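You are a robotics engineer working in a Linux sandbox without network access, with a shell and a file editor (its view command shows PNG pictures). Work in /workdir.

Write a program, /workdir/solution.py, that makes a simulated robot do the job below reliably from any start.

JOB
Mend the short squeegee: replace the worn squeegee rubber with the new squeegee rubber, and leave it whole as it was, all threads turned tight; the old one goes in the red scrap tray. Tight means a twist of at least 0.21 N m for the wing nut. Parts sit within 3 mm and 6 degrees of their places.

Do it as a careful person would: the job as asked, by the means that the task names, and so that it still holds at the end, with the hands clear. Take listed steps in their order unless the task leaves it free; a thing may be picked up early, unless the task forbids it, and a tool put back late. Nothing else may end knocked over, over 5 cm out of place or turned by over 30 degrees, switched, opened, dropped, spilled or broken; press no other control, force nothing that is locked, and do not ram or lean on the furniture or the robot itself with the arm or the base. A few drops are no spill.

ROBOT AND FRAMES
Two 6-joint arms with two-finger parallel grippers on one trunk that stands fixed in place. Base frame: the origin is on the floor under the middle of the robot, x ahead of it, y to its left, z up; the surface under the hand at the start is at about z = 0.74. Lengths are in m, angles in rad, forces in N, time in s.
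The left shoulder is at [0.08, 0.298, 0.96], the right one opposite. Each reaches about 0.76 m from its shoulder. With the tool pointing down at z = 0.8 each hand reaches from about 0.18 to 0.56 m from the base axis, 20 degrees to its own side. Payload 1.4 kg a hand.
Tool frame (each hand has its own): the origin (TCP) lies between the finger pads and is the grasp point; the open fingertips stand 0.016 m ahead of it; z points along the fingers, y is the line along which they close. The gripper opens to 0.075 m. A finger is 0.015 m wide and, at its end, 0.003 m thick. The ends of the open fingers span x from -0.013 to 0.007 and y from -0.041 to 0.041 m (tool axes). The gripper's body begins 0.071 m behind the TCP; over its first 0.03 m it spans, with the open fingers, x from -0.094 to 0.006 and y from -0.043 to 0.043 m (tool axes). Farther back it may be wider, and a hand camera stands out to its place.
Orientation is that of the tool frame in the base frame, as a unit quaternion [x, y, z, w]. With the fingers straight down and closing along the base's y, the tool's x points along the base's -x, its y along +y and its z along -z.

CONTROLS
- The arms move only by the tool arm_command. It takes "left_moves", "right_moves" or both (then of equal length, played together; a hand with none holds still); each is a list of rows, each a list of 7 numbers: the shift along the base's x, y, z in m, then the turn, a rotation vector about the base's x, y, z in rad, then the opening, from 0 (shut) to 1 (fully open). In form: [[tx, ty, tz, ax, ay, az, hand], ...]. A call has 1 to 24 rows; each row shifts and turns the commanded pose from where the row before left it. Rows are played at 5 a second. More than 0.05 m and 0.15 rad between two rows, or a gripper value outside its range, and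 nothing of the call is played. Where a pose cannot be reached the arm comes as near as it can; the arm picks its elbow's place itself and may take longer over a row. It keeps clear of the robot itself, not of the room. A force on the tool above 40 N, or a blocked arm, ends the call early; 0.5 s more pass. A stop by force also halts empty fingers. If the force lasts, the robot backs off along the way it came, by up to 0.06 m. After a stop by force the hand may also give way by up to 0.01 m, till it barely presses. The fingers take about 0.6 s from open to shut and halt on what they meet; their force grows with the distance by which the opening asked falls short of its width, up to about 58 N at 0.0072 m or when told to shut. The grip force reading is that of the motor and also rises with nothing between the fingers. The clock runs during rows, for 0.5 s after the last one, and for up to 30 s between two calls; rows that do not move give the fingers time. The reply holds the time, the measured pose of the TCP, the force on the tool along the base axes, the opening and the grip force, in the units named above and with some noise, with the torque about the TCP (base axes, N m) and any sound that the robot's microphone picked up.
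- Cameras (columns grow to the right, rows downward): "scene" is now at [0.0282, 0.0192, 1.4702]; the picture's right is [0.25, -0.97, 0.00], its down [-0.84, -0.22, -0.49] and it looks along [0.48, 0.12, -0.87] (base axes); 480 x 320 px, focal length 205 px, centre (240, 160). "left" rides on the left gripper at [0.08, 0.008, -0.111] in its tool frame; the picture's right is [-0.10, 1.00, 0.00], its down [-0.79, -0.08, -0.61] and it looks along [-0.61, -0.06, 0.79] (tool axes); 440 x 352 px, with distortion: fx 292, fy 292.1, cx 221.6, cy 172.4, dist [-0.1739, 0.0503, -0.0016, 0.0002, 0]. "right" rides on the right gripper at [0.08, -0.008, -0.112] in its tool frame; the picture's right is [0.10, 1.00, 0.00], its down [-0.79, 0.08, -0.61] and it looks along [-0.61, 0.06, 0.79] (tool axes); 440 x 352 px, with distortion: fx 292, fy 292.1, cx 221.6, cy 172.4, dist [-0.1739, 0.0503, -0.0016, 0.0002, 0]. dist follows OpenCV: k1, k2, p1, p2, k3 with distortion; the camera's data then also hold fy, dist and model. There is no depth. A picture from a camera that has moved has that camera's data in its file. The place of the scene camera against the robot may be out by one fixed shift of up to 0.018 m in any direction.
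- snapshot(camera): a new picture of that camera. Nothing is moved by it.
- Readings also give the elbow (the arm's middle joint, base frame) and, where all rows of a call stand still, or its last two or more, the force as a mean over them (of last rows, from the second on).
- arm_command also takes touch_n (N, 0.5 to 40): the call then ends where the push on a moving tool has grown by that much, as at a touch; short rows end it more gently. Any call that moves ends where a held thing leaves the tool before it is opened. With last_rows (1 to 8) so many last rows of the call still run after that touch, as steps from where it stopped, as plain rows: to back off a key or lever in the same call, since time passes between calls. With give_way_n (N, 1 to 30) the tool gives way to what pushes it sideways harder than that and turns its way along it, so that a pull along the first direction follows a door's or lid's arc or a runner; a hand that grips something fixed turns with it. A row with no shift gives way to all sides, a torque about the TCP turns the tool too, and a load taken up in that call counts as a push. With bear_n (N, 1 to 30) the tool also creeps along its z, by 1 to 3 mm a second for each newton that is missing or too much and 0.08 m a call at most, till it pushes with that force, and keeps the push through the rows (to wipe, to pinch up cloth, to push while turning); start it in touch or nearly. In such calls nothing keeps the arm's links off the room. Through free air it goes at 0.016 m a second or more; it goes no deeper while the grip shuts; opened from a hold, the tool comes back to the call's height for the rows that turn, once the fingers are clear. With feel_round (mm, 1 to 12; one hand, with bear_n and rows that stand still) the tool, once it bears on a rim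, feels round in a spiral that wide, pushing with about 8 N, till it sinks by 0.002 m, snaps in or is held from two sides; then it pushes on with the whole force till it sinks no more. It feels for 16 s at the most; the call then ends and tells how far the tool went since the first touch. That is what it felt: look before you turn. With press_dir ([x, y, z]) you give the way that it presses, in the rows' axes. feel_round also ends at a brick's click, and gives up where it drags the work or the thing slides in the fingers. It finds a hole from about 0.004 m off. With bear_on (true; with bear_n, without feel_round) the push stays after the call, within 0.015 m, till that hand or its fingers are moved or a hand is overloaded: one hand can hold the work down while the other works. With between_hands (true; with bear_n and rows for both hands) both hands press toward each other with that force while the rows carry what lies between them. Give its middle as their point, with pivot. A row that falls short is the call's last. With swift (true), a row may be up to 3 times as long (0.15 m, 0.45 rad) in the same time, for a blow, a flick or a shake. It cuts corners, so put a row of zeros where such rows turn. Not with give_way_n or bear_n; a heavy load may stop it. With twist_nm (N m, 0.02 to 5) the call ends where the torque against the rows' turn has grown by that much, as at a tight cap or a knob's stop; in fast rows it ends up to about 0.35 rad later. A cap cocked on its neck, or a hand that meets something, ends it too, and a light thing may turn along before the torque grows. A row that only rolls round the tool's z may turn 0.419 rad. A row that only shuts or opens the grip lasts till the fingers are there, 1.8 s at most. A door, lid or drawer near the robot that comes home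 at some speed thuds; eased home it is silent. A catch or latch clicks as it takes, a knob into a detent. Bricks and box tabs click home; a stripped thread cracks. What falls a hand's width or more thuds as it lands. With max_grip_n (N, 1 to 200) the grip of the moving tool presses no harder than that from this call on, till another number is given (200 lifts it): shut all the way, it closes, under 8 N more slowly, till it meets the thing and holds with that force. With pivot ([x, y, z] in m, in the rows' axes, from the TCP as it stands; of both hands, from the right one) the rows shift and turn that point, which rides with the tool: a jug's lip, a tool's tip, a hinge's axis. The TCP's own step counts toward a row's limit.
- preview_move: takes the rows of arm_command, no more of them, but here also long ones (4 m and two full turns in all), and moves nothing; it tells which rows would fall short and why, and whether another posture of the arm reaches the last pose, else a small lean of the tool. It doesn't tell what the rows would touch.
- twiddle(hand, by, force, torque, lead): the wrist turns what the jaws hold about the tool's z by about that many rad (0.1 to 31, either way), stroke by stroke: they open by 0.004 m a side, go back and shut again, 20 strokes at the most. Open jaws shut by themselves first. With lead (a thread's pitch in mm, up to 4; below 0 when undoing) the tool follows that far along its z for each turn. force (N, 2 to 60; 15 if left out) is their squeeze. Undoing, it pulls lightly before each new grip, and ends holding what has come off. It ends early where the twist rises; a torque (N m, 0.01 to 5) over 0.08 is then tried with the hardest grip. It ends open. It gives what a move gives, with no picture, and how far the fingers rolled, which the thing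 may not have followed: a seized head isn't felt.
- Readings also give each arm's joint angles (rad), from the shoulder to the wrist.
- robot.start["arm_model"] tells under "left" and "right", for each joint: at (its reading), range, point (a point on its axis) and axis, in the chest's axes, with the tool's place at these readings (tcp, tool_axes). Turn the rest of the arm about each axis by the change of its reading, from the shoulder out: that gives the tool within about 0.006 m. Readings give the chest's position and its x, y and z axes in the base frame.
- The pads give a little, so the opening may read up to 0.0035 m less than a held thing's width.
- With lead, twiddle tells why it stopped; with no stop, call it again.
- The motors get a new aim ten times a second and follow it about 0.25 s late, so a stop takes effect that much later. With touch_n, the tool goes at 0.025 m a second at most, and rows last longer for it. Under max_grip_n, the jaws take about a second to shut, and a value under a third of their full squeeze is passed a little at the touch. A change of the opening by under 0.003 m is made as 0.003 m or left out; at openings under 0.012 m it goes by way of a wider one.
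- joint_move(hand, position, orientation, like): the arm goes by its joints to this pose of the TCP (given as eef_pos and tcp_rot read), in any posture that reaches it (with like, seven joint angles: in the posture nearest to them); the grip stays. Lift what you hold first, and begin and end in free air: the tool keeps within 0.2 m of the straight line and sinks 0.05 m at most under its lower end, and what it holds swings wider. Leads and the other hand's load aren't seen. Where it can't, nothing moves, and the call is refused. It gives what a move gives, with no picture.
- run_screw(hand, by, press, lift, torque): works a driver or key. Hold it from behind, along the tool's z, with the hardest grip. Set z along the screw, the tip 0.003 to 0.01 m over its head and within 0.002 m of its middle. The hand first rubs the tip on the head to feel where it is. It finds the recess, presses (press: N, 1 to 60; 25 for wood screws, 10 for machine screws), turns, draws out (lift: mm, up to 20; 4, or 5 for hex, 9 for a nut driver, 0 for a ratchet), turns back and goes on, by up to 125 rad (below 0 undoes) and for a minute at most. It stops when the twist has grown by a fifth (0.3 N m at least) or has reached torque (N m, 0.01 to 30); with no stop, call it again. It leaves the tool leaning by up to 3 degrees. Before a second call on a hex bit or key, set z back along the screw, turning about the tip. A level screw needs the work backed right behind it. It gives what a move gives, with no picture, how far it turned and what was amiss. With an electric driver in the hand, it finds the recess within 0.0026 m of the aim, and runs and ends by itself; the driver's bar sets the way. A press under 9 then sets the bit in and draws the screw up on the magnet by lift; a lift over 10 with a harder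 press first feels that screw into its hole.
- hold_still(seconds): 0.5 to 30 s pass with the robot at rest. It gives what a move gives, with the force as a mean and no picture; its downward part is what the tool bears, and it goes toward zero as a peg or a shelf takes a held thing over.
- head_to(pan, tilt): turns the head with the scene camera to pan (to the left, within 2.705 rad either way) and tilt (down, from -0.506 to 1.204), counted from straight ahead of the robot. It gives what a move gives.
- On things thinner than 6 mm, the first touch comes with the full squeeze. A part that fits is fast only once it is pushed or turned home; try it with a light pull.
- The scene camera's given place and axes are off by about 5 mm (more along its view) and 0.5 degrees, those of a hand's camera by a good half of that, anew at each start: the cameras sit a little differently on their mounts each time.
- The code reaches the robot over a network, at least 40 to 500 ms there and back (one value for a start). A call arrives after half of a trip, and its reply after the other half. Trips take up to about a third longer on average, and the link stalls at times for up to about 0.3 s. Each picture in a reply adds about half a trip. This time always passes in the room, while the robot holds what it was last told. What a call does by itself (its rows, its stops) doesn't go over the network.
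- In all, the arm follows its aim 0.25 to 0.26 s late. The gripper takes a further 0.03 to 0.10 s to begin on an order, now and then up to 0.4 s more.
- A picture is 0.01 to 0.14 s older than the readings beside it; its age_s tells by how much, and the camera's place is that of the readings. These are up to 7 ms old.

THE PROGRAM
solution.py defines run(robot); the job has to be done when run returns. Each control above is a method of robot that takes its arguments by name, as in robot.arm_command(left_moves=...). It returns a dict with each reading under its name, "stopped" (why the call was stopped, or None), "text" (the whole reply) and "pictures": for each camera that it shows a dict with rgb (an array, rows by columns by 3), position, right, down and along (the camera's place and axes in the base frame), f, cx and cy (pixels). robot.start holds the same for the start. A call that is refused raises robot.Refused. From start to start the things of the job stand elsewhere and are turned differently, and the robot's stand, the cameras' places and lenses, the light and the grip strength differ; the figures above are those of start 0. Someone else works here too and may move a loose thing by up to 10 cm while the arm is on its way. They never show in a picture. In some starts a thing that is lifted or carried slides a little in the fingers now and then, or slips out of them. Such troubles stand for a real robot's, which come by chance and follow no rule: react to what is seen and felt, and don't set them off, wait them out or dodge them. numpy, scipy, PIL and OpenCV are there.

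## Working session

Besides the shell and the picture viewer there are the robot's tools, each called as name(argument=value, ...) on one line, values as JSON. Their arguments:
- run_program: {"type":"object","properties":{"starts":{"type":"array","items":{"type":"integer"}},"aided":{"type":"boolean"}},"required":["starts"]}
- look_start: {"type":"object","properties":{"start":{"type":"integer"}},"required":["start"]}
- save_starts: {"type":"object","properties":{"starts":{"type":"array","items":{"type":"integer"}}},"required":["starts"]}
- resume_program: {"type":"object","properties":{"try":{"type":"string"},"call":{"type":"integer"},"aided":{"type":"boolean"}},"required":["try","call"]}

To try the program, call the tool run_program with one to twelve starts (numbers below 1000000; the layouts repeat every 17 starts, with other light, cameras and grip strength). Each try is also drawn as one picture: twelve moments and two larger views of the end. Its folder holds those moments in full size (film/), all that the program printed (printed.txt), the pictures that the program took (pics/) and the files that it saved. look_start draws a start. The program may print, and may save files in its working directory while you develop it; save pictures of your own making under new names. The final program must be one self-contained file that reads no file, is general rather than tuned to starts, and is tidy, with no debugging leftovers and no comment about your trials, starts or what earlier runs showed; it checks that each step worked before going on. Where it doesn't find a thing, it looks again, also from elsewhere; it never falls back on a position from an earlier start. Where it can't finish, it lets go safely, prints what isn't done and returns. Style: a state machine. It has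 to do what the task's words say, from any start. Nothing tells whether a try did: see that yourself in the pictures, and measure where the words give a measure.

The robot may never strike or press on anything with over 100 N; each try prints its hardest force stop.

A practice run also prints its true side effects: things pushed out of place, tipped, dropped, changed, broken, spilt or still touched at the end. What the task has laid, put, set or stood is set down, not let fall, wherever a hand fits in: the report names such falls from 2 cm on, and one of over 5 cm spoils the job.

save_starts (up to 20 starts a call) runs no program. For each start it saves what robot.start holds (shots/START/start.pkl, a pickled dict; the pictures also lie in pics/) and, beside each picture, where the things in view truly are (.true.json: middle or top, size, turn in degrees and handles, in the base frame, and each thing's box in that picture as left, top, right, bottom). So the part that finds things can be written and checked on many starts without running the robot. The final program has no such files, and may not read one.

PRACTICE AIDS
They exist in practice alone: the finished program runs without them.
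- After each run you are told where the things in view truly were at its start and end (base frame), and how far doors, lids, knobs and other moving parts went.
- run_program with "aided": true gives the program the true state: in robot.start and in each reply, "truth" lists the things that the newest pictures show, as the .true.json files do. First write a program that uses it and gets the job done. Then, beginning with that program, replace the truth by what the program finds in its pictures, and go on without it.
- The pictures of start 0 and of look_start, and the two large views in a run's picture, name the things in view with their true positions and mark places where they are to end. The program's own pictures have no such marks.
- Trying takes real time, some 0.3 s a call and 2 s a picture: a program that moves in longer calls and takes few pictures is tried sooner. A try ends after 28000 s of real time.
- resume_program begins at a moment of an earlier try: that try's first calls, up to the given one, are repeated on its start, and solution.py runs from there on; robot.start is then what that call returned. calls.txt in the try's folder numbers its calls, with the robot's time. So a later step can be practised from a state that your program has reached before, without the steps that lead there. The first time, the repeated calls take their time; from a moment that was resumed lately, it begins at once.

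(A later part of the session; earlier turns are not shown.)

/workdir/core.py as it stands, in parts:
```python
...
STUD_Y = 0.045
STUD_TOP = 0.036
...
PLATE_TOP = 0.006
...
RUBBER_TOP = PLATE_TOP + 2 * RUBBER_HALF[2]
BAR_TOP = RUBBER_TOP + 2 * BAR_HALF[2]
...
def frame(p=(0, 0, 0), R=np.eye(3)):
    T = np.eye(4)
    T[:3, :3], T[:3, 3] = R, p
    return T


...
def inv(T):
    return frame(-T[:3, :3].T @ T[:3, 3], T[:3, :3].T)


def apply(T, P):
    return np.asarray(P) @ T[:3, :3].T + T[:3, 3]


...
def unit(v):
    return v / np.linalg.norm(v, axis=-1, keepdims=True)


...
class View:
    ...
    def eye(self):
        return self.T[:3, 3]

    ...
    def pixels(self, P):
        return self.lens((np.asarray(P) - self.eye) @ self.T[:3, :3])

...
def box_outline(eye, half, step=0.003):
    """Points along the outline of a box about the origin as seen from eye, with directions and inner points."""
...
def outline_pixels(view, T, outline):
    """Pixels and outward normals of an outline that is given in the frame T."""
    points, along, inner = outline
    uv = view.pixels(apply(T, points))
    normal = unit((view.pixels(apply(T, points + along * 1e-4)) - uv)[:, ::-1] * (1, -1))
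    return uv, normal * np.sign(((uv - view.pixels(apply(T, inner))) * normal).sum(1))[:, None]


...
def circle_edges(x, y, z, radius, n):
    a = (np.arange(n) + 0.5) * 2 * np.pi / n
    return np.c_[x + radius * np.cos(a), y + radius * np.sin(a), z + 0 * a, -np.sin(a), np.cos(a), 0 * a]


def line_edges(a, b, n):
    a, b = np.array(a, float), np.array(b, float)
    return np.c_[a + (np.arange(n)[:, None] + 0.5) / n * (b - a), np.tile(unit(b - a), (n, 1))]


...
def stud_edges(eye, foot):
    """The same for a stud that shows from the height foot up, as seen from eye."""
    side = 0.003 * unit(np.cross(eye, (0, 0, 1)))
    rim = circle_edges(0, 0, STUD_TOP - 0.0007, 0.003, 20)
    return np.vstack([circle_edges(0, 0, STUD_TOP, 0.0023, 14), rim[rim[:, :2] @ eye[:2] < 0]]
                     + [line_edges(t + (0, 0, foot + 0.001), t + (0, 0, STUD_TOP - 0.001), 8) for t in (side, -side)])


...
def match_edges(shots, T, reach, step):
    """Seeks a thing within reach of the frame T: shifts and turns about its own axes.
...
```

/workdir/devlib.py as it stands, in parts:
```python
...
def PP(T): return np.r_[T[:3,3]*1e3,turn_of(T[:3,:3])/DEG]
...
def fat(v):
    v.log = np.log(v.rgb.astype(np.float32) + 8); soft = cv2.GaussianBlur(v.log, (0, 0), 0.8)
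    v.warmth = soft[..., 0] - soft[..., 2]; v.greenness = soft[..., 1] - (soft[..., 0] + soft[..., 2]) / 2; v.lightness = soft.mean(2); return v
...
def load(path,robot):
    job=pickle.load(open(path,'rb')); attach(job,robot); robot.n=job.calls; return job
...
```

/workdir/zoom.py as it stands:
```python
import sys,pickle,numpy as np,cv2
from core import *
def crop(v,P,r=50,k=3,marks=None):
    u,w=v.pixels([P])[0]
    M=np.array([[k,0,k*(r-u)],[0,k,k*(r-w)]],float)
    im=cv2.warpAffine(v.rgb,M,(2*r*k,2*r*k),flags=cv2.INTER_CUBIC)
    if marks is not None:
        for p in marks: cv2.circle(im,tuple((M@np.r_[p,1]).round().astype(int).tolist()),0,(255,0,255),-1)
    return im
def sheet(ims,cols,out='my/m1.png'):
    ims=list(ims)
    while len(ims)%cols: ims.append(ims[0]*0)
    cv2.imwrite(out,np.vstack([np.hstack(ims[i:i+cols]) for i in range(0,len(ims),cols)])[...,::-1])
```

```bash
cd /workdir; cut -c1-250 runs/017_start0/dev.txt | head -130
```

```text
[292] === STATE scrap_old -1 clock 0 pics 0 real 0
[296]    look l  [-18.5   33.05  41.97] miss [ 7.   -3.05 -5.97 -1.92 -0.98 -1.24] F [1.  0.7 2.2] w 0.0611 [('worn sque', [392, 109, 759], -90, 1), ('squeegee ', [428, 110, 767], -90, 0), ('red scrap', [425, -130, 761], -90, 0)]
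[298]    look l  [-14.05  29.96  20.58] miss [ 1.36 -0.8  -0.19 -0.62 -0.64 -0.37] F [-1.29 -0.25  2.18] w 0.0611 [('worn sque', [392, 109, 759], -90, 1), ('squeegee ', [428, 110, 767], -90, 0), ('red scrap', [425, -130, 761], -90, 0)]
[300]    look l  [-15.23  29.83   8.81] miss [ 2.3  -1.33 -1.25 -0.39 -0.66 -0.15] F [ 0.82 -0.39  7.18] w 0.0609 [('worn sque', [392, 109, 759], -90, 1), ('squeegee ', [428, 110, 767], -90, 0), ('red scrap', [425, -130, 761], -90, 0)]
[302]    look l UNSURE [-15.01  29.8    9.47] miss [ 2.09 -1.05 -1.6  -0.23 -0.43 -0.27] F [-4.62  1.68  7.65] w 0.0607 [('worn sque', [392, 109, 759], -90, 1), ('squeegee ', [428, 110, 767], -90, 0), ('red scrap', [425, -130, 761], -90, 0)]
[304]    look l UNSURE [-11.79  27.89   9.09] miss [-1.12  0.86 -1.23  0.03  0.38 -0.07] F [-2.41  0.9   6.62] w 0.0441 [('worn sque', [394, 109, 760], -90, 2), ('squeegee ', [429, 110, 767], -90, 0), ('red scrap', [425, -130, 761], -90, 0)]
[312]    look l  [ -56.29 -169.88   53.25] miss [ 5.2  -1.11 -2.91 -1.07 -0.72 -0.22] F [-4.7  5.7  0.1] w 0.0441 [('worn sque', [349, -88, 803], -90, 1), ('red scrap', [425, -130, 761], -90, 0), ('squeegee ', [429, 110, 767], -90, 0)]
[314]    look l  [  13.11 -209.52   53.33] miss [ 5.8  -1.47 -2.98 -1.62 -0.54 -1.  ] F [-7.7  8.1 -0.5] w 0.0439 [('worn sque', [418, -128, 801], -89, 5), ('red scrap', [425, -130, 761], -90, 0), ('squeegee ', [429, 110, 767], -90, 0)]
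[314] tray [  19. -243.    0.] -1.1459155902616465
[317]    look l  [  12.05 -208.13   34.95] miss [ 7.46 -4.87 -2.6  -2.39 -1.13 -1.16] F [-6.6  7.9  0.6] w 0.0439 [('worn sque', [417, -126, 782], -90, 6), ('red scrap', [425, -130, 761], -90, 0), ('squeegee ', [429, 110, 767], -90, 0)]
[317] the worn rubber has slid in the fingers by 5.2 mm
[324]    look l  [  14.28 -213.7    21.07] miss [ 4.88 -2.82 -1.47  0.33  0.2   0.09] F [ 6.6 -7.2 -1. ] w 0.055 [('worn sque', [423, -136, 757], -91, 0), ('red scrap', [425, -130, 761], -90, 0), ('squeegee ', [429, 110, 767], -90, 0)]
[324] old False [-0.92 -0.66  4.05  0.34  0.03  0.34]
[324] === STATE fit_new -1 clock 540.6 pics 9 real 52
[328]    look l  [  8.85 253.35  45.9 ] miss [ 5.71  0.91 -7.89 -0.19 -0.86 -1.25] F [ 0.  -0.6  3.1] w 0.0611 [('new squee', [419, 345, 761], -90, 0), ('squeegee ', [429, 110, 767], -90, 0)]
[330]    look l  [ 12.91 254.37  24.4 ] miss [ 1.69 -0.21 -0.88 -0.32 -0.59 -0.39] F [-2.17 -0.79  1.93] w 0.0611 [('new squee', [419, 345, 761], -90, 0), ('squeegee ', [429, 110, 767], -90, 0)]
[332]    look l  [ 14.19 254.97  10.27] miss [ 0.47  0.11  1.2  -0.4  -0.24 -0.15] F [-0.09 -0.68  2.12] w 0.0611 [('new squee', [419, 345, 761], -90, 0), ('squeegee ', [429, 110, 767], -90, 0)]
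[334]    look l  [ 15.3  255.48  10.23] miss [-0.65 -0.39  1.24 -0.45  0.    0.02] F [-1.79 -0.76  1.05] w 0.0441 [('new squee', [420, 345, 762], -90, 0), ('squeegee ', [429, 110, 767], -90, 0)]
[343]    look l  [-73.9   16.98  55.51] miss [ 7.3   1.45 -6.28 -0.86 -1.09 -0.37] F [-0.6  0.7  0.8] w 0.0441 [('new squee', [332, 108, 807], -90, 1), ('squeegee ', [429, 110, 767], -90, 0)]
[343] studs (-1, 1): [-1.05  0.36] -0.35 fit 0.33
[349]    look l  [-19.6   17.79  52.04] miss [ 7.06  1.07 -6.81 -1.2  -1.05 -1.22] F [-0.68 -0.06  1.77] w 0.0441 [('new squee', [386, 109, 803], -89, 2), ('squeegee ', [429, 110, 767], -90, 0)]
[351]    look l  [-13.84  21.03  43.67] miss [ 1.3  -2.18 -1.44 -0.96 -0.54 -0.62] F [-0.75 -0.14  1.09] w 0.0441 [('new squee', [391, 112, 795], -90, 1), ('squeegee ', [429, 110, 767], -90, 0)]
[351] over studs [-1.12  2.34 41.02  0.96  0.54  0.62] [-0.75 -0.14  1.09]
[353]    look l  [-11.9   20.02  40.3 ] miss [-0.64 -1.16 -0.57 -0.66  0.12 -0.18] F [ 0.   -0.2   1.16] w 0.0441 [('new squee', [393, 111, 792], -90, 1), ('squeegee ', [429, 110, 767], -90, 0)]
[353] over studs [ 0.7   1.23 37.89  0.66 -0.12  0.18] [ 0.   -0.2   1.16]
[355]    look l  [-11.79  18.93  36.8 ] miss [-0.75 -0.07 -1.57 -0.17 -0.14  0.1 ] F [-0.55 -0.2   1.29] w 0.0441 [('new squee', [393, 110, 788], -91, 0), ('squeegee ', [429, 110, 767], -90, 0)]
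[355] over studs [ 0.71  0.06 34.48  0.17  0.14 -0.1 ] [-0.55 -0.2   1.29]
[365] short of seat 0.0014390500152632324 [ 0.2  -1.84 10.05]
[368]    look l  [-16.7   19.81  23.76] miss [ 4.35 -1.08 -3.59  0.3   0.48 -0.03] F [ 4.2 -2.6 -2.7] w 0.055 [('new squee', [393, 110, 759], -90, 1), ('squeegee ', [429, 110, 767], -90, 0)]
[368] new rubber True [ 0.87  0.64  2.23  0.65 -1.9  -0.3 ]
[368] === STATE fit_bar -1 clock 600.1 pics 19 real 113
[372]    look l  [-137.59   18.26   33.86] miss [ 7.47  0.46 -6.31 -0.91 -1.05 -0.47] F [-0.2  0.   2.7] w 0.0381 [('new squee', [393, 110, 759], -90, 1), ('clamp bar', [276, 111, 753], -90, 0), ('squeegee ', [429, 110, 767], -90, 0)]
[374]    look l  [-134.     18.23   14.93] miss [ 3.88  0.06 -0.5  -0.74 -0.72 -0.81] F [-0.41  0.06  2.47] w 0.0381 [('new squee', [393, 110, 759], -90, 1), ('clamp bar', [276, 111, 753], -90, 0), ('squeegee ', [429, 110, 767], -90, 0)]
[376]    look l  [-131.01   20.66    2.54] miss [ 0.86 -1.36  1.05 -0.25 -0.   -0.45] F [-1.27  0.27  2.12] w 0.0381 [('new squee', [393, 110, 759], -90, 1), ('clamp bar', [276, 111, 753], -90, 0), ('squeegee ', [429, 110, 767], -90, 0)]
[378]    look l  [-129.88   20.38    2.41] miss [-0.27 -1.08  1.17 -0.2   0.34 -0.27] F [-1.58  0.49  0.34] w 0.0211 [('new squee', [393, 110, 759], -90, 1), ('clamp bar', [276, 110, 753], -90, 0), ('squeegee ', [429, 110, 767], -90, 0)]
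[388]    look l  [-61.2   21.17  55.7 ] miss [ 5.18 -0.88 -6.28 -0.86 -0.54 -1.11] F [-0.8  0.8  1. ] w 0.0211 [('new squee', [393, 110, 759], -90, 1), ('clamp bar', [344, 111, 806], -89, 1), ('squeegee ', [429, 110, 767], -90, 0)]
[388] studs (-1, 1): [-0.52  0.8 ] -0.48 fit 0.43
[394]    look l  [-8.38 20.52 52.44] miss [ 7.94 -0.12 -7.02 -1.49 -1.   -1.12] F [-0.74 -0.17  1.45] w 0.0208 [('new squee', [393, 110, 759], -90, 1), ('clamp bar', [397, 111, 800], -89, 5), ('squeegee ', [429, 110, 767], -90, 0)]
[396]    look l  [-1.6  21.86 44.  ] miss [ 1.16 -1.47 -1.59 -0.86 -0.58 -0.44] F [-3.21  1.23  1.72] w 0.0208 [('new squee', [393, 110, 759], -90, 1), ('clamp bar', [403, 112, 792], -90, 4), ('squeegee ', [429, 110, 767], -90, 0)]
[396] over studs [-1.05  1.51 41.29  0.86  0.91  0.44] [-3.21  1.23  1.72]
[398]    look l  [ 0.01 20.28 40.24] miss [-0.45  0.12 -0.33 -0.24 -0.11 -0.4 ] F [-0.46  0.1   2.49] w 0.0208 [('new squee', [393, 110, 759], -90, 1), ('clamp bar', [405, 110, 789], -90, 2), ('squeegee ', [429, 110, 767], -90, 0)]
[398] over studs [ 0.57 -0.11 37.75  0.24  0.45  0.4 ] [-0.46  0.1   2.49]
[400]    look l  [-0.25 20.72 34.84] miss [-0.19 -0.33  0.58 -0.27 -0.17  0.14] F [-1.98  0.47  1.41] w 0.0208 [('new squee', [393, 110, 759], -90, 1), ('clamp bar', [405, 111, 783], -91, 2), ('squeegee ', [429, 110, 767], -90, 0)]
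[400] over studs [ 0.12  0.34 32.33  0.27  0.51 -0.14] [-1.98  0.47  1.41]
[407] short of seat 0.0023155474525699583 [-1.54  0.25  9.24]
[410]    look l  [-3.18 20.91 34.4 ] miss [ 2.33 -0.13 -4.17  0.43  0.09  0.14] F [ 4.7 -0.4 -2.7] w 0.0319 [('new squee', [393, 110, 759], -90, 0), ('clamp bar', [405, 111, 768], -90, 0), ('squeegee ', [429, 110, 767], -90, 0)]
[410] clamp bar True [ 0.16  0.18 -0.05  0.15  0.41  0.15]
[410] === STATE fit_nut -1 clock 651.8 pics 29 real 176
[414]    look l  [-83.03 -58.5   45.66] miss [ 6.35 -0.39 -5.66  0.07 -1.83 -0.38] F [-1.5  2.   1.7] w 0.029 [('wing nut', [329, 169, 758], -25, 0), ('wing nut', [325, 125, 758], 139, 0)]
[414] the wing nut is 75 mm from where it was
[418]    look l  [-85.75  17.29  47.12] miss [ 5.64 -1.69 -7.12 -0.71 -1.14 -1.26] F [-0.9 -0.9  2.1] w 0.029 [('wing nut', [329, 169, 758], -25, 0), ('wing nut', [325, 125, 758], 139, 0)]
[420]    look l  [-81.75  15.6   25.63] miss [ 1.54 -0.21 -0.63 -0.58 -0.64 -0.79] F [-1.17  0.4   2.27] w 0.029 [('wing nut', [329, 169, 758], -25, 0), ('wing nut', [325, 125, 758], 139, 0)]
[422]    look l  [-81.86  15.72   2.64] miss [ 1.72 -0.09  0.36 -0.07 -0.39  0.06] F [-0.42 -0.47  1.97] w 0.029 [('wing nut', [329, 169, 758], -25, 0), ('wing nut', [325, 125, 758], 139, 0)]
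[424]    look l  [-81.48  15.47   2.57] miss [ 1.34  0.15  0.43 -0.   -0.31  0.11] F [ 0.28 -0.51  2.57] w 0.0117 [('wing nut', [329, 169, 758], -25, 0), ('wing nut', [325, 125, 759], 139, 0)]
[434]    look l  [-29.53 -45.08  56.17] miss [ 5.99  1.86 -6.6   0.29 -1.14 -0.34] F [-4.8  3.1  1. ] w 0.0117 [('wing nut', [329, 169, 758], -25, 0), ('wing nut', [377, 65, 812], 145, 1)]
[434] studs (-1,): [-3.77  2.17] -0.48 fit 0.49
[440]    look l  [-12.08 -43.86  53.72] miss [ 7.27  1.8  -8.14 -0.09 -1.4  -0.34] F [-0.09  0.11  1.89] w 0.0117 [('wing nut', [329, 169, 758], -25, 0), ('wing nut', [394, 66, 809], 147, 1)]
[442]    look l  [ -7.38 -42.97  43.61] miss [ 2.57  0.91 -1.03  0.13 -1.03 -0.72] F [-0.56 -0.04  2.14] w 0.0117 [('wing nut', [329, 169, 758], -25, 0), ('wing nut', [399, 67, 799], 147, 1)]
[442] over studs [ -2.6   -0.9   41.02  -0.24   0.91 -32.78] [-0.56 -0.04  2.14]
[444]    look l  [ -5.86 -42.75  39.64] miss [ 1.05  0.69  0.43  0.24 -0.57 -0.36] F [ 0.27 -0.41  1.89] w 0.0117 [('wing nut', [329, 169, 758], -25, 0), ('wing nut', [400, 67, 795], 147, 0)]
[444] over studs [ -1.07  -0.69  37.06  -0.21   0.43 -33.14] [ 0.27 -0.41  1.89]
[446]    look l  [ -5.83 -42.66  38.77] miss [ 1.02  0.6  -3.19  0.29 -0.35 -0.28] F [ 2.43 -2.05  9.75] w 0.0117 [('wing nut', [329, 169, 758], -25, 0), ('wing nut', [400, 67, 794], 147, 0)]
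[446] over studs [ -1.03  -0.6   36.19  -0.19   0.2  -33.22] [ 2.43 -2.05  9.75]
[450]    look l  [ -4.14 -41.12  44.65] miss [-0.67 -0.94  0.93 -0.14 -0.04  0.03] F [ 0.8  -1.19  1.13] w 0.0117 [('wing nut', [329, 169, 758], -25, 0), ('wing nut', [402, 68, 800], 146, 0)]
[452]    look l  [ -3.63 -41.39  43.52] miss [-1.18 -0.67 -0.95 -0.08  0.01  0.02] F [-0.54  0.04  1.96] w 0.0117 [('wing nut', [329, 169, 758], -25, 0), ('wing nut', [402, 68, 799], 146, 0)]
[452] over studs [  1.18   0.69  40.94   0.27  -0.05 -33.52] [-0.54  0.04  1.96]
[454]    look l  [ -3.97 -41.06  40.15] miss [-0.85 -1.   -0.08 -0.12  0.01  0.01] F [-0.26  0.42  2.  ] w 0.0117 [('wing nut', [329, 169, 758], -25, 0), ('wing nut', [402, 69, 796], 146, 0)]
[454] over studs [  0.85   1.02  37.58   0.31  -0.04 -33.51] [-0.26  0.42  2.  ]
[456]    look l  [ -4.07 -41.07  38.7 ] miss [-0.74 -0.99 -3.12 -0.11  0.12  0.01] F [ 0.86 -0.59  9.38] w 0.0117 [('wing nut', [329, 169, 758], -25, 0), ('wing nut', [402, 69, 794], 146, 0)]
[456] over studs [  0.75   1.    36.12   0.34  -0.14 -33.5 ] [ 0.86 -0.59  9.38]
[460]    look l  [ -5.53 -41.97  45.15] miss [ 0.71 -0.09  0.43 -0.14  0.1   0.23] F [ 1.06 -0.76  1.45] w 0.0117 [('wing nut', [329, 169, 758], -25, 0), ('wing nut', [401, 68, 801], 146, 0)]
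[462]    look l  [ -4.6  -42.56  42.12] miss [-0.21  0.5   0.45 -0.08  0.1   0.24] F [-1.05  1.05  1.74] w 0.0117 [('wing nut', [329, 169, 758], -25, 0), ('wing nut', [401, 67, 798], 146, 0)]
[462] over studs [  0.22  -0.5   39.55   0.29  -0.13 -33.74] [-1.05  1.05  1.74]
[464]    look l  [ -4.4  -42.72  40.98] miss [-0.42  0.66 -0.9  -0.1   0.11  0.24] F [-1.04  0.9   1.74] w 0.0117 [('wing nut', [329, 169, 758], -25, 0), ('wing nut', [402, 67, 797], 146, 0)]
[464] over studs [  0.42  -0.66  38.4    0.32  -0.13 -33.74] [-1.04  0.9   1.74]
[466]    look l  [ -5.26 -42.2   38.73] miss [ 0.45  0.14 -3.16 -0.15  0.13  0.26] F [-0.27  0.4   8.69] w 0.0117 [('wing nut', [329, 169, 758], -25, 0), ('wing nut', [401, 67, 794], 146, 0)]
[466] over studs [ -0.45  -0.13  36.16   0.37  -0.14 -33.76] [-0.27  0.4   8.69]
[470]    look l  [ -4.55 -40.54  45.15] miss [-0.26 -0.52  0.42 -0.11  0.11  0.04] F [-0.42  0.24  1.95] w 0.0117 [('wing nut', [329, 169, 758], -25, 0), ('wing nut', [401, 69, 801], 146, 0)]
[472]    look l  [ -4.49 -40.72  42.57] miss [-0.32 -0.34  0.   -0.05  0.15 -0.1 ] F [-0.25  0.17  1.99] w 0.0117 [('wing nut', [329, 169, 758], -25, 0), ('wing nut', [401, 69, 798], 146, 0)]
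[472] over studs [  0.33   0.35  40.     0.28  -0.19 -33.28] [-0.25  0.17  1.99]
[474]    look l  [ -4.03 -41.15  39.13] miss [-0.77  0.09  0.94 -0.05  0.16 -0.09] F [-1.32  0.8   1.78] w 0.0117 [('wing nut', [329, 169, 758], -25, 0), ('wing nut', [402, 68, 795], 146, 0)]
[474] over studs [  0.79  -0.08  36.56   0.29  -0.2  -33.28] [-1.32  0.8   1.78]
[476]    look l  [ -4.13 -41.09  38.68] miss [-0.67  0.03 -3.11 -0.03  0.19 -0.11] F [-0.04  0.32  7.59] w 0.0117 [('wing nut', [329, 169, 758], -25, 0), ('wing nut', [402, 69, 794], 146, 0)]
[476] over studs [  0.69  -0.02  36.11   0.28  -0.24 -33.27] [-0.04  0.32  7.59]
[480]    look l  [ -4.58 -40.82  45.97] miss [-0.23 -2.24 -0.39 -0.24 -0.11 -0.4 ] F [ 1.01 -0.77  0.99] w 0.0117 [('wing nut', [329, 169, 758], -25, 0), ('wing nut', [401, 69, 802], 147, 0)]
[482]    look l  [ -4.65 -42.2   43.04] miss [-0.17 -0.86 -0.47 -0.13  0.04 -0.24] F [0.28 0.44 1.51] w 0.0117 [('wing nut', [329, 169, 758], -25, 0), ('wing nut', [401, 67, 799], 146, 0)]
[482] over studs [  0.18   0.88  40.46   0.33  -0.06 -33.38] [0.28 0.44 1.51]
[484]    look l  [ -4.58 -43.8   40.5 ] miss [-0.23  0.74 -0.43 -0.01  0.19 -0.06] F [0.34 0.38 1.94] w 0.0117 [('wing nut', [329, 169, 758], -25, 0), ('wing nut', [401, 66, 796], 146, 1)]
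[484] over studs [  0.25  -0.73  37.93   0.25  -0.24 -33.55] [0.34 0.38 1.94]
[486]    look l  [ -4.72 -43.75  38.77] miss [-0.1   0.69 -3.2   0.05  0.31 -0.07] F [ 2.31 -1.67 10.6 ] w 0.0117 [('wing nut', [329, 169, 758], -25, 0), ('wing nut', [401, 66, 794], 146, 1)]
[486] over studs [  0.12  -0.69  36.2    0.23  -0.38 -33.55] [ 2.31 -1.67 10.6 ]
[490]    look l  [ -6.23 -41.85  43.06] miss [ 2.42 -0.22  2.51 -0.31 -0.26  0.15] F [ 1.77 -1.34  0.67] w 0.0117 [('wing nut', [329, 169, 758], -25, 0), ('wing nut', [400, 68, 799], 146, 0)]
[492]    look l  [ -4.2  -42.05  43.35] miss [ 0.39 -0.02 -0.77 -0.19 -0.15  0.02] F [-4.32  2.3   0.7 ] w 0.0117 [('wing nut', [329, 169, 758], -25, 0), ('wing nut', [402, 68, 799], 146, 0)]
[492] over studs [ -0.39   0.03  40.77   0.34   0.14 -33.44] [-4.32  2.3   0.7 ]
[494]    look l  [ -2.82 -42.17  40.33] miss [-0.99  0.1  -0.25  0.26  0.12 -0.12] F [ 0.62 -0.96  0.99] w 0.0117 [('wing nut', [329, 169, 758], -25, 0), ('wing nut', [403, 67, 796], 146, 1)]
[494] over studs [  1.    -0.1   37.76  -0.03  -0.25 -33.3 ] [ 0.62 -0.96  0.99]
[496]    look l  [ -3.5  -41.56  38.79] miss [-0.32 -0.51 -3.22  0.27  0.17 -0.16] F [-2.19  1.12  5.94] w 0.0117 [('wing nut', [329, 169, 758], -25, 0), ('wing nut', [402, 68, 794], 146, 1)]
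[496] over studs [  0.33   0.51  36.22  -0.02  -0.3  -33.26] [-2.19  1.12  5.94]
[500]    look l  [ -4.19 -41.18  47.05] miss [-1.62 -0.87 -1.47  0.05 -0.2  -0.29] F [-0.65  0.58  1.7 ] w 0.0117 [('wing nut', [329, 169, 758], -25, 0), ('wing nut', [402, 68, 803], 146, 0)]
[502]    look l  [ -6.05 -41.58  42.09] miss [ 0.24 -0.47  0.48  0.04 -0.21 -0.1 ] F [0.18 0.59 1.61] w 0.0117 [('wing nut', [329, 169, 758], -25, 0), ('wing nut', [400, 68, 798], 146, 0)]
[502] over studs [ -0.24   0.47  39.51   0.09   0.13 -33.47] [0.18 0.59 1.61]
[504]    look l  [ -6.04 -42.36  40.02] miss [ 0.23  0.31  0.05  0.14 -0.17 -0.01] F [0.12 0.41 1.9 ] w 0.0117 [('wing nut', [329, 169, 758], -25, 0), ('wing nut', [400, 67, 796], 146, 1)]
[504] over studs [ -0.23  -0.31  37.45   0.01   0.06 -33.57] [0.12 0.41 1.9 ]
[506]    look l  [ -6.27 -42.4   38.73] miss [ 0.46  0.35 -3.16  0.01  0.09  0.05] F [ 2.93 -0.96  9.16] w 0.0117 [('wing nut', [329, 169, 758], -25, 0), ('wing nut', [400, 67, 794], 146, 1)]
[506] over studs [ -0.46  -0.35  36.16   0.21  -0.15 -33.63] [ 2.93 -0.96  9.16]
[510]    look l  [ -5.07 -43.2   45.18] miss [ 0.28  3.14  0.4  -0.13 -0.01  0.41] F [-1.13  0.65  1.74] w 0.0117 [('wing nut', [329, 169, 758], -25, 0), ('wing nut', [401, 66, 801], 146, 0)]
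[512]    look l  [ -4.64 -39.09  41.03] miss [-0.16 -0.97  1.54 -0.1  -0.09 -0.04] F [ 1.49 -1.48  0.69] w 0.0117 [('wing nut', [329, 169, 758], -25, 0), ('wing nut', [401, 70, 797], 147, 0)]
[512] over studs [  0.16   0.98  38.46   0.26   0.06 -33.22] [ 1.49 -1.48  0.69]
[514]    look l  [ -4.8  -39.01  39.94] miss [-0.   -1.06  0.14 -0.05  0.01 -0.03] F [ 0.75 -1.02  1.27] w 0.0117 [('wing nut', [329, 169, 758], -25, 0), ('wing nut', [401, 71, 796], 147, 1)]
[514] over studs [  0.01   1.07  37.36   0.25  -0.06 -33.23] [ 0.75 -1.02  1.27]
[516]    look l  [ -4.9  -38.96  38.69] miss [ 0.11 -1.1  -3.12 -0.03  0.09 -0.03] F [-0.63  0.53  6.64] w 0.0117 [('wing nut', [329, 169, 758], -25, 0), ('wing nut', [401, 71, 794], 147, 1)]
[516] over studs [ -0.1    1.11  36.12   0.25  -0.14 -33.22] [-0.63  0.53  6.64]
[520]    look l  [ -3.51 -43.31  47.43] miss [-1.31 -0.75 -1.86  0.03  0.14 -0.12] F [-0.4   0.83  1.71] w 0.0117 [('wing nut', [329, 169, 758], -25, 0), ('wing nut', [402, 66, 803], 146, 1)]
[522]    look l  [ -4.56 -44.08  43.69] miss [-0.27  0.03 -1.12  0.09  0.17  0.04] F [-0.02  0.5   1.81] w 0.0117 [('wing nut', [329, 169, 758], -25, 0), ('wing nut', [401, 66, 799], 146, 1)]
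[522] over studs [  0.28  -0.02  41.12   0.16  -0.25 -33.78] [-0.02  0.5   1.81]
[524]    look l  [ -3.88 -44.62  39.47] miss [-0.95  0.56  0.6   0.05  0.16  0.06] F [-0.03  0.46  2.01] w 0.0117 [('wing nut', [329, 169, 758], -25, 0), ('wing nut', [402, 65, 795], 146, 1)]
[524] over studs [  0.96  -0.56  36.9    0.19  -0.23 -33.79] [-0.03  0.46  2.01]
[526]    look l  [ -3.89 -44.68  38.58] miss [-0.93  0.62 -3.01  0.15  0.24  0.06] F [ 2.56 -1.98  9.17] w 0.0117 [('wing nut', [329, 169, 758], -25, 0), ('wing nut', [402, 65, 794], 146, 1)]
[526] over studs [  0.95  -0.62  36.01   0.12  -0.33 -33.8 ] [ 2.56 -1.98  9.17]
[527] put the wing nuts back: the wing nut does not go onto the studs
[528] === STATE fit_nut -1 clock 780.7 pics 71 real 346
[531]    look l  [-30.28 -39.2   40.18] miss [ 3.5  -2.65  9.4  -0.95 -1.23  0.02] F [ 5.1 -2.1 -1.4] w 0.0117 [('wing nut', [329, 169, 758], -25, 0), ('wing nut', [376, 70, 796], 144, 1)]
[531] studs (-1,): [-3.83  5.12] -0.48 fit 0.01
[535]    look l  [-35.98 -38.99  42.8 ] miss [ 3.2  -2.81  6.77 -0.87 -1.13 -0.02] F [ 4.2 -2.8 -1. ] w 0.0117 [('wing nut', [329, 169, 758], -25, 0), ('wing nut', [370, 70, 799], 144, 1)]
[535] studs (-1,): [-3.54  4.96] -0.48 fit 0.03
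[539]    look l  [-25.25 -43.56  45.72] miss [ 2.46  1.67  3.86 -0.23 -0.22  0.44] F [-5.2  3.4  0.9] w 0.0117 [('wing nut', [329, 169, 758], -25, 0), ('wing nut', [381, 66, 801], 144, 0)]
[539] studs (-1,): [-4.28  2.93] -0.48 fit 0.19
[539] put the wing nuts back: the studs were not made out
[540] === STATE fit_nut -1 clock 792.7 pics 74 real 360
[543]    look l  [-30.22 -39.85  46.14] miss [ 3.43 -2.01  3.44 -0.77 -0.96  0.08] F [ 3.7 -4.  -0.5] w 0.0117 [('wing nut', [329, 169, 758], -25, 0), ('wing nut', [376, 70, 802], 144, 1)]
```

```bash
cd /workdir && cat > t_st2.py <<'E'
import os; os.chdir('/workdir/my')
import sys; sys.path.insert(0,'/workdir')
from devlib import *
from zoom import *
V=pickle.load(open('/workdir/runs/017_start0/views.pkl','rb'))
W={n:fat(v) for n,s,side,v in V if n in(343,388,410,414,418,434,440,442,531,535)}
ims=[]
for n in (434,440,442,410,418,531):
    v=W[n]; marks=[]
    T=frame((-0.0005,-0.045+0.0006,0))
    e=stud_edges(apply(inv(T),v.eye),BAR_TOP); marks=v.pixels(apply(T,e[:,:3]))
    ims.append(crop(v,(0,-0.045,0.03),50,5,marks))
sheet(ims,3,'/workdir/my/m1.png')
E
python t_st2.py
```

```text
(no output)
```

View /workdir/my/m1.png

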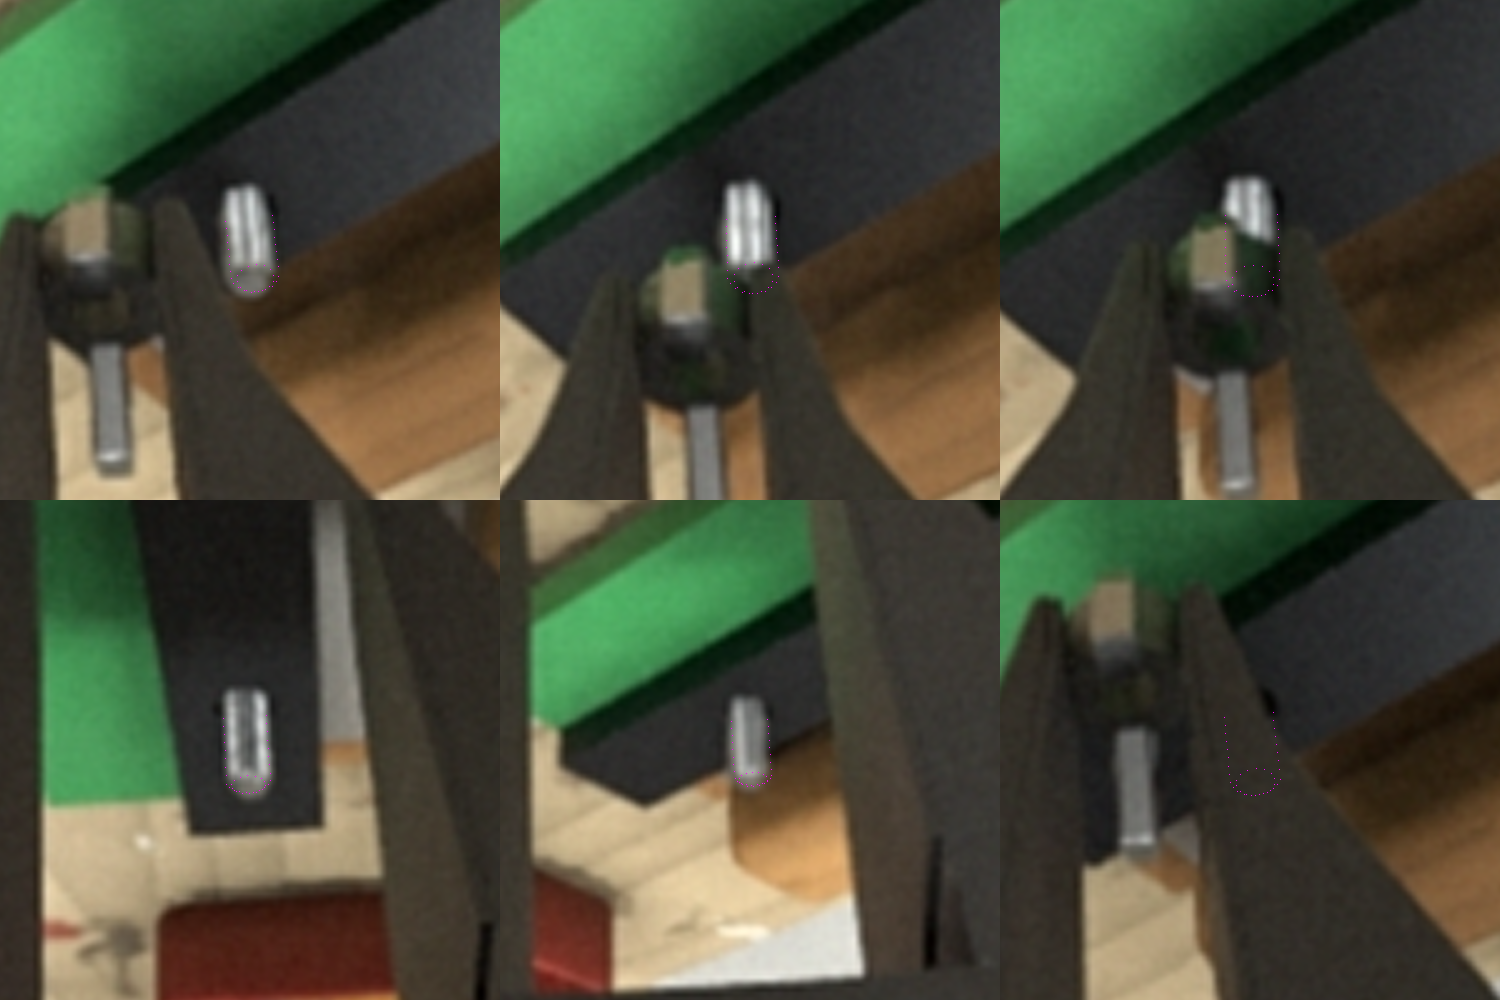

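```bash
cd /workdir && cat > t_st2.py <<'E'
import os; os.chdir('/workdir/my')
import sys,itertools; sys.path.insert(0,'/workdir')
from devlib import *
from zoom import *
core.print=print
V=pickle.load(open('/workdir/runs/017_start0/views.pkl','rb'))
W={n:fat(v) for n,s,side,v in V if n<445}
def stud2(eye, foot):
    side = 0.003 * unit(np.cross(eye, (0, 0, 1)))
    rim,base = circle_edges(0, 0, STUD_TOP - 0.0007, 0.003, 20), circle_edges(0, 0, foot, 0.0033, 16)
    return np.vstack([circle_edges(0, 0, STUD_TOP, 0.0023, 8), rim[rim[:, :2] @ eye[:2] < 0], base[base[:, :2] @ eye[:2] > 0]]
                     + [line_edges(t + (0, 0, foot + 0.001), t + (0, 0, STUD_TOP - 0.001), 10) for t in (side, -side)])
def spot(ns,ends,foot,fn):
    shots=[(W[n],np.vstack([fn(W[n].eye-(0,e*STUD_Y,0),foot)+(0,e*STUD_Y,0,0,0,0) for e in ends])) for n in ns]
    T,fit=match_edges(shots,np.eye(4),(0.003,0.003,0,0,0,0.02*(len(ends)>1)),(0.0005,0.0005,1,1,1,0.01))
    return PP(T)[[0,1,5]],round(fit,2)
for ns in [(410,),(414,),(418,),(420,),(434,),(410,414),(410,418),(410,434),(410,420),(414,418)]:
    print(ns,spot(ns,(-1,),BAR_TOP,stud_edges),spot(ns,(-1,),BAR_TOP,stud2),'|',spot(ns,(1,),BAR_TOP,stud_edges),spot(ns,(1,),BAR_TOP,stud2))
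for ns,foot in [((343,),PLATE_TOP),((368,),RUBBER_TOP),((372,),RUBBER_TOP),((388,),RUBBER_TOP),((296,),RUBBER_TOP),((298,),RUBBER_TOP)]:
    print(ns,spot(ns,(-1,1),foot,stud_edges),spot(ns,(-1,1),foot,stud2))
job=pickle.load(open('/workdir/runs/017_start0/s_410.pkl','rb'))
for part,ns in ((job.bar,(378,388,394,396,398,400)),(job.new,(334,343,349,351,353,355))):
  for n in ns:
    v=W[n]; g=v.tool@part.seen; T,sh=part.fit([v],g,part.IN_HAND); print(n,PP(inv(g)@T),round(sh,2), 'tilt',PP(v.tool@part.held)[3:])
E
python t_st2.py
```

```text
(no output)
```

```bash
cd /workdir && cat my/dev.txt; sed -i 's/^from core import \*/from core import *\nfrom builtins import print/' zoom.py
```

```text
(410,) (array([-0.2 , -0.17,  0.  ]), np.float64(0.53)) (array([-0.2 ,  2.98,  0.  ]), np.float64(0.6)) | (array([0.  , 0.25, 0.  ]), np.float64(0.59)) (array([0.2 , 0.54, 0.  ]), np.float64(0.63))
(414,) (array([ 0.05, -0.72,  0.  ]), np.float64(0.55)) (array([ 0.02, -0.32,  0.  ]), np.float64(0.55)) | (array([-3.54, -2.93,  0.  ]), np.float64(0.0)) (array([-2.09, -2.91,  0.  ]), np.float64(0.0))
(418,) (array([-2.44,  1.23,  0.  ]), np.float64(0.45)) (array([-2.4 ,  1.15,  0.  ]), np.float64(0.53)) | (array([ 0.62, -0.11,  0.  ]), np.float64(0.53)) (array([ 0.23, -0.04,  0.  ]), np.float64(0.42))
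(420,) (array([ 0.21, -0.61,  0.  ]), np.float64(0.41)) (array([-2.57,  1.8 ,  0.  ]), np.float64(0.48)) | (array([ 1.38, -0.38,  0.  ]), np.float64(0.56)) (array([0.46, 0.  , 0.  ]), np.float64(0.47))
(434,) (array([-1.  ,  0.48,  0.  ]), np.float64(0.38)) (array([-1.48,  0.48,  0.  ]), np.float64(0.49)) | (array([0.02, 0.14, 0.  ]), np.float64(0.62)) (array([-0.23,  0.05,  0.  ]), np.float64(0.57))
(410, 414) (array([-0.12, -0.62,  0.  ]), np.float64(0.54)) (array([-0.16, -0.06,  0.  ]), np.float64(0.55)) | (array([0.  , 0.25, 0.  ]), np.float64(0.29)) (array([0.2 , 0.54, 0.  ]), np.float64(0.31))
(410, 418) (array([-0.16, -0.25,  0.  ]), np.float64(0.48)) (array([-0.29,  0.16,  0.  ]), np.float64(0.51)) | (array([0.32, 0.04, 0.  ]), np.float64(0.55)) (array([0.19, 0.38, 0.  ]), np.float64(0.52))
(410, 434) (array([-0.42,  0.15,  0.  ]), np.float64(0.45)) (array([-0.06,  0.54,  0.  ]), np.float64(0.5)) | (array([0.03, 0.15, 0.  ]), np.float64(0.6)) (array([0.19, 0.28, 0.  ]), np.float64(0.59))
(410, 420) (array([-0.2 , -0.11,  0.  ]), np.float64(0.47)) (array([-0.26,  0.37,  0.  ]), np.float64(0.5)) | (array([0.32, 0.  , 0.  ]), np.float64(0.55)) (array([0.16, 0.18, 0.  ]), np.float64(0.54))
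(414, 418) (array([ 0.27, -0.71,  0.  ]), np.float64(0.49)) (array([-0.11, -0.23,  0.  ]), np.float64(0.5)) | (array([ 0.62, -0.11,  0.  ]), np.float64(0.26)) (array([ 0.23, -0.04,  0.  ]), np.float64(0.21))
(343,) (array([-1.05,  0.36, -0.35]), np.float64(0.33)) (array([-0.71,  0.04, -0.09]), np.float64(0.36))
(368,) (array([ 0.22, -0.17, -0.34]), np.float64(0.5)) (array([ 0.28, -0.28, -0.32]), np.float64(0.58))
(372,) (array([ 1.34, -0.5 , -1.53]), np.float64(0.27)) (array([ 0.75, -0.38, -1.06]), np.float64(0.31))
(388,) (array([-0.52,  0.77, -0.48]), np.float64(0.43)) (array([-0.31,  0.61, -0.15]), np.float64(0.51))
(296,) (array([-0.43,  0.23,  0.02]), np.float64(0.55)) (array([-0.4 ,  0.15,  0.  ]), np.float64(0.62))
(298,) (array([-0.84,  1.11,  0.  ]), np.float64(0.5)) (array([-0.64,  0.81, -0.04]), np.float64(0.59))
378 [ 0.   -0.06 -0.07 -0.01  0.01  0.01] 0.96 tilt [ 0.    0.   -0.02]
388 [ 0.18 -0.24 -0.39 -0.17 -0.27  0.1 ] 0.89 tilt [0.86 0.88 0.77]
394 [ 0.7  -0.35  1.04  0.03 -0.48  0.62] 0.92 tilt [1.48 1.34 0.64]
396 [ 1.12 -0.3   3.6  -2.18 -0.49  0.99] 0.85 tilt [ 0.86  0.92 -0.04]
398 [ 0.09  0.05 -1.61  1.54  0.07  0.12] 0.89 tilt [ 0.24  0.45 -0.08]
400 [ 0.09  0.07 -1.69  1.56 -0.07  0.14] 0.91 tilt [ 0.26  0.51 -0.62]
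334 [ 0.    0.    0.04 -0.01 -0.12  0.01] 0.88 tilt [-0.   -0.    0.18]
343 [-0.03 -0.23 -0.23 -0.07  0.    0.04] 0.77 tilt [0.86 1.1  0.37]
349 [ 0.26 -0.5  -0.47 -0.14 -0.05  0.22] 0.84 tilt [1.19 1.05 0.87]
351 [ 0.39 -0.26  0.37 -0.67  0.09  0.28] 0.79 tilt [0.96 0.54 0.27]
353 [ 0.4  -0.28  0.36 -0.66  0.15  0.25] 0.74 tilt [ 0.66 -0.11 -0.17]
355 [ 0.41 -0.22  0.35 -0.62  0.28  0.23] 0.71 tilt [ 0.17  0.14 -0.45]
```

```bash
cd /workdir && cat > t_sl.py <<'E'
import os; os.chdir('/workdir/my')
import sys,itertools; sys.path.insert(0,'/workdir')
from devlib import *
from zoom import *
V=pickle.load(open('/workdir/runs/017_start0/views.pkl','rb'))
W={n:fat(v) for n,s,side,v in V if n<445}
job=pickle.load(open('/workdir/runs/017_start0/s_410.pkl','rb'))
ims=[]
for n in (388,394,396,398):
    v=W[n]; part=job.bar; g=v.tool@part.seen@part.middle
    uv,nr=outline_pixels(v,g,box_outline(apply(inv(g),v.eye),part.half))
    im=cv2.resize(v.rgb,None,fx=3,fy=3,interpolation=cv2.INTER_CUBIC); im=(255*(im/255.)**0.6).astype(np.uint8)
    for p in uv: cv2.circle(im,tuple(((p+0.5)*3-0.5).round().astype(int).tolist()),1,(255,0,255),-1)
    ims.append(im[0:850,450:850])
sheet(ims,4,'/workdir/my/m1.png')
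E
python t_sl.py
```

```text
(no output)
```

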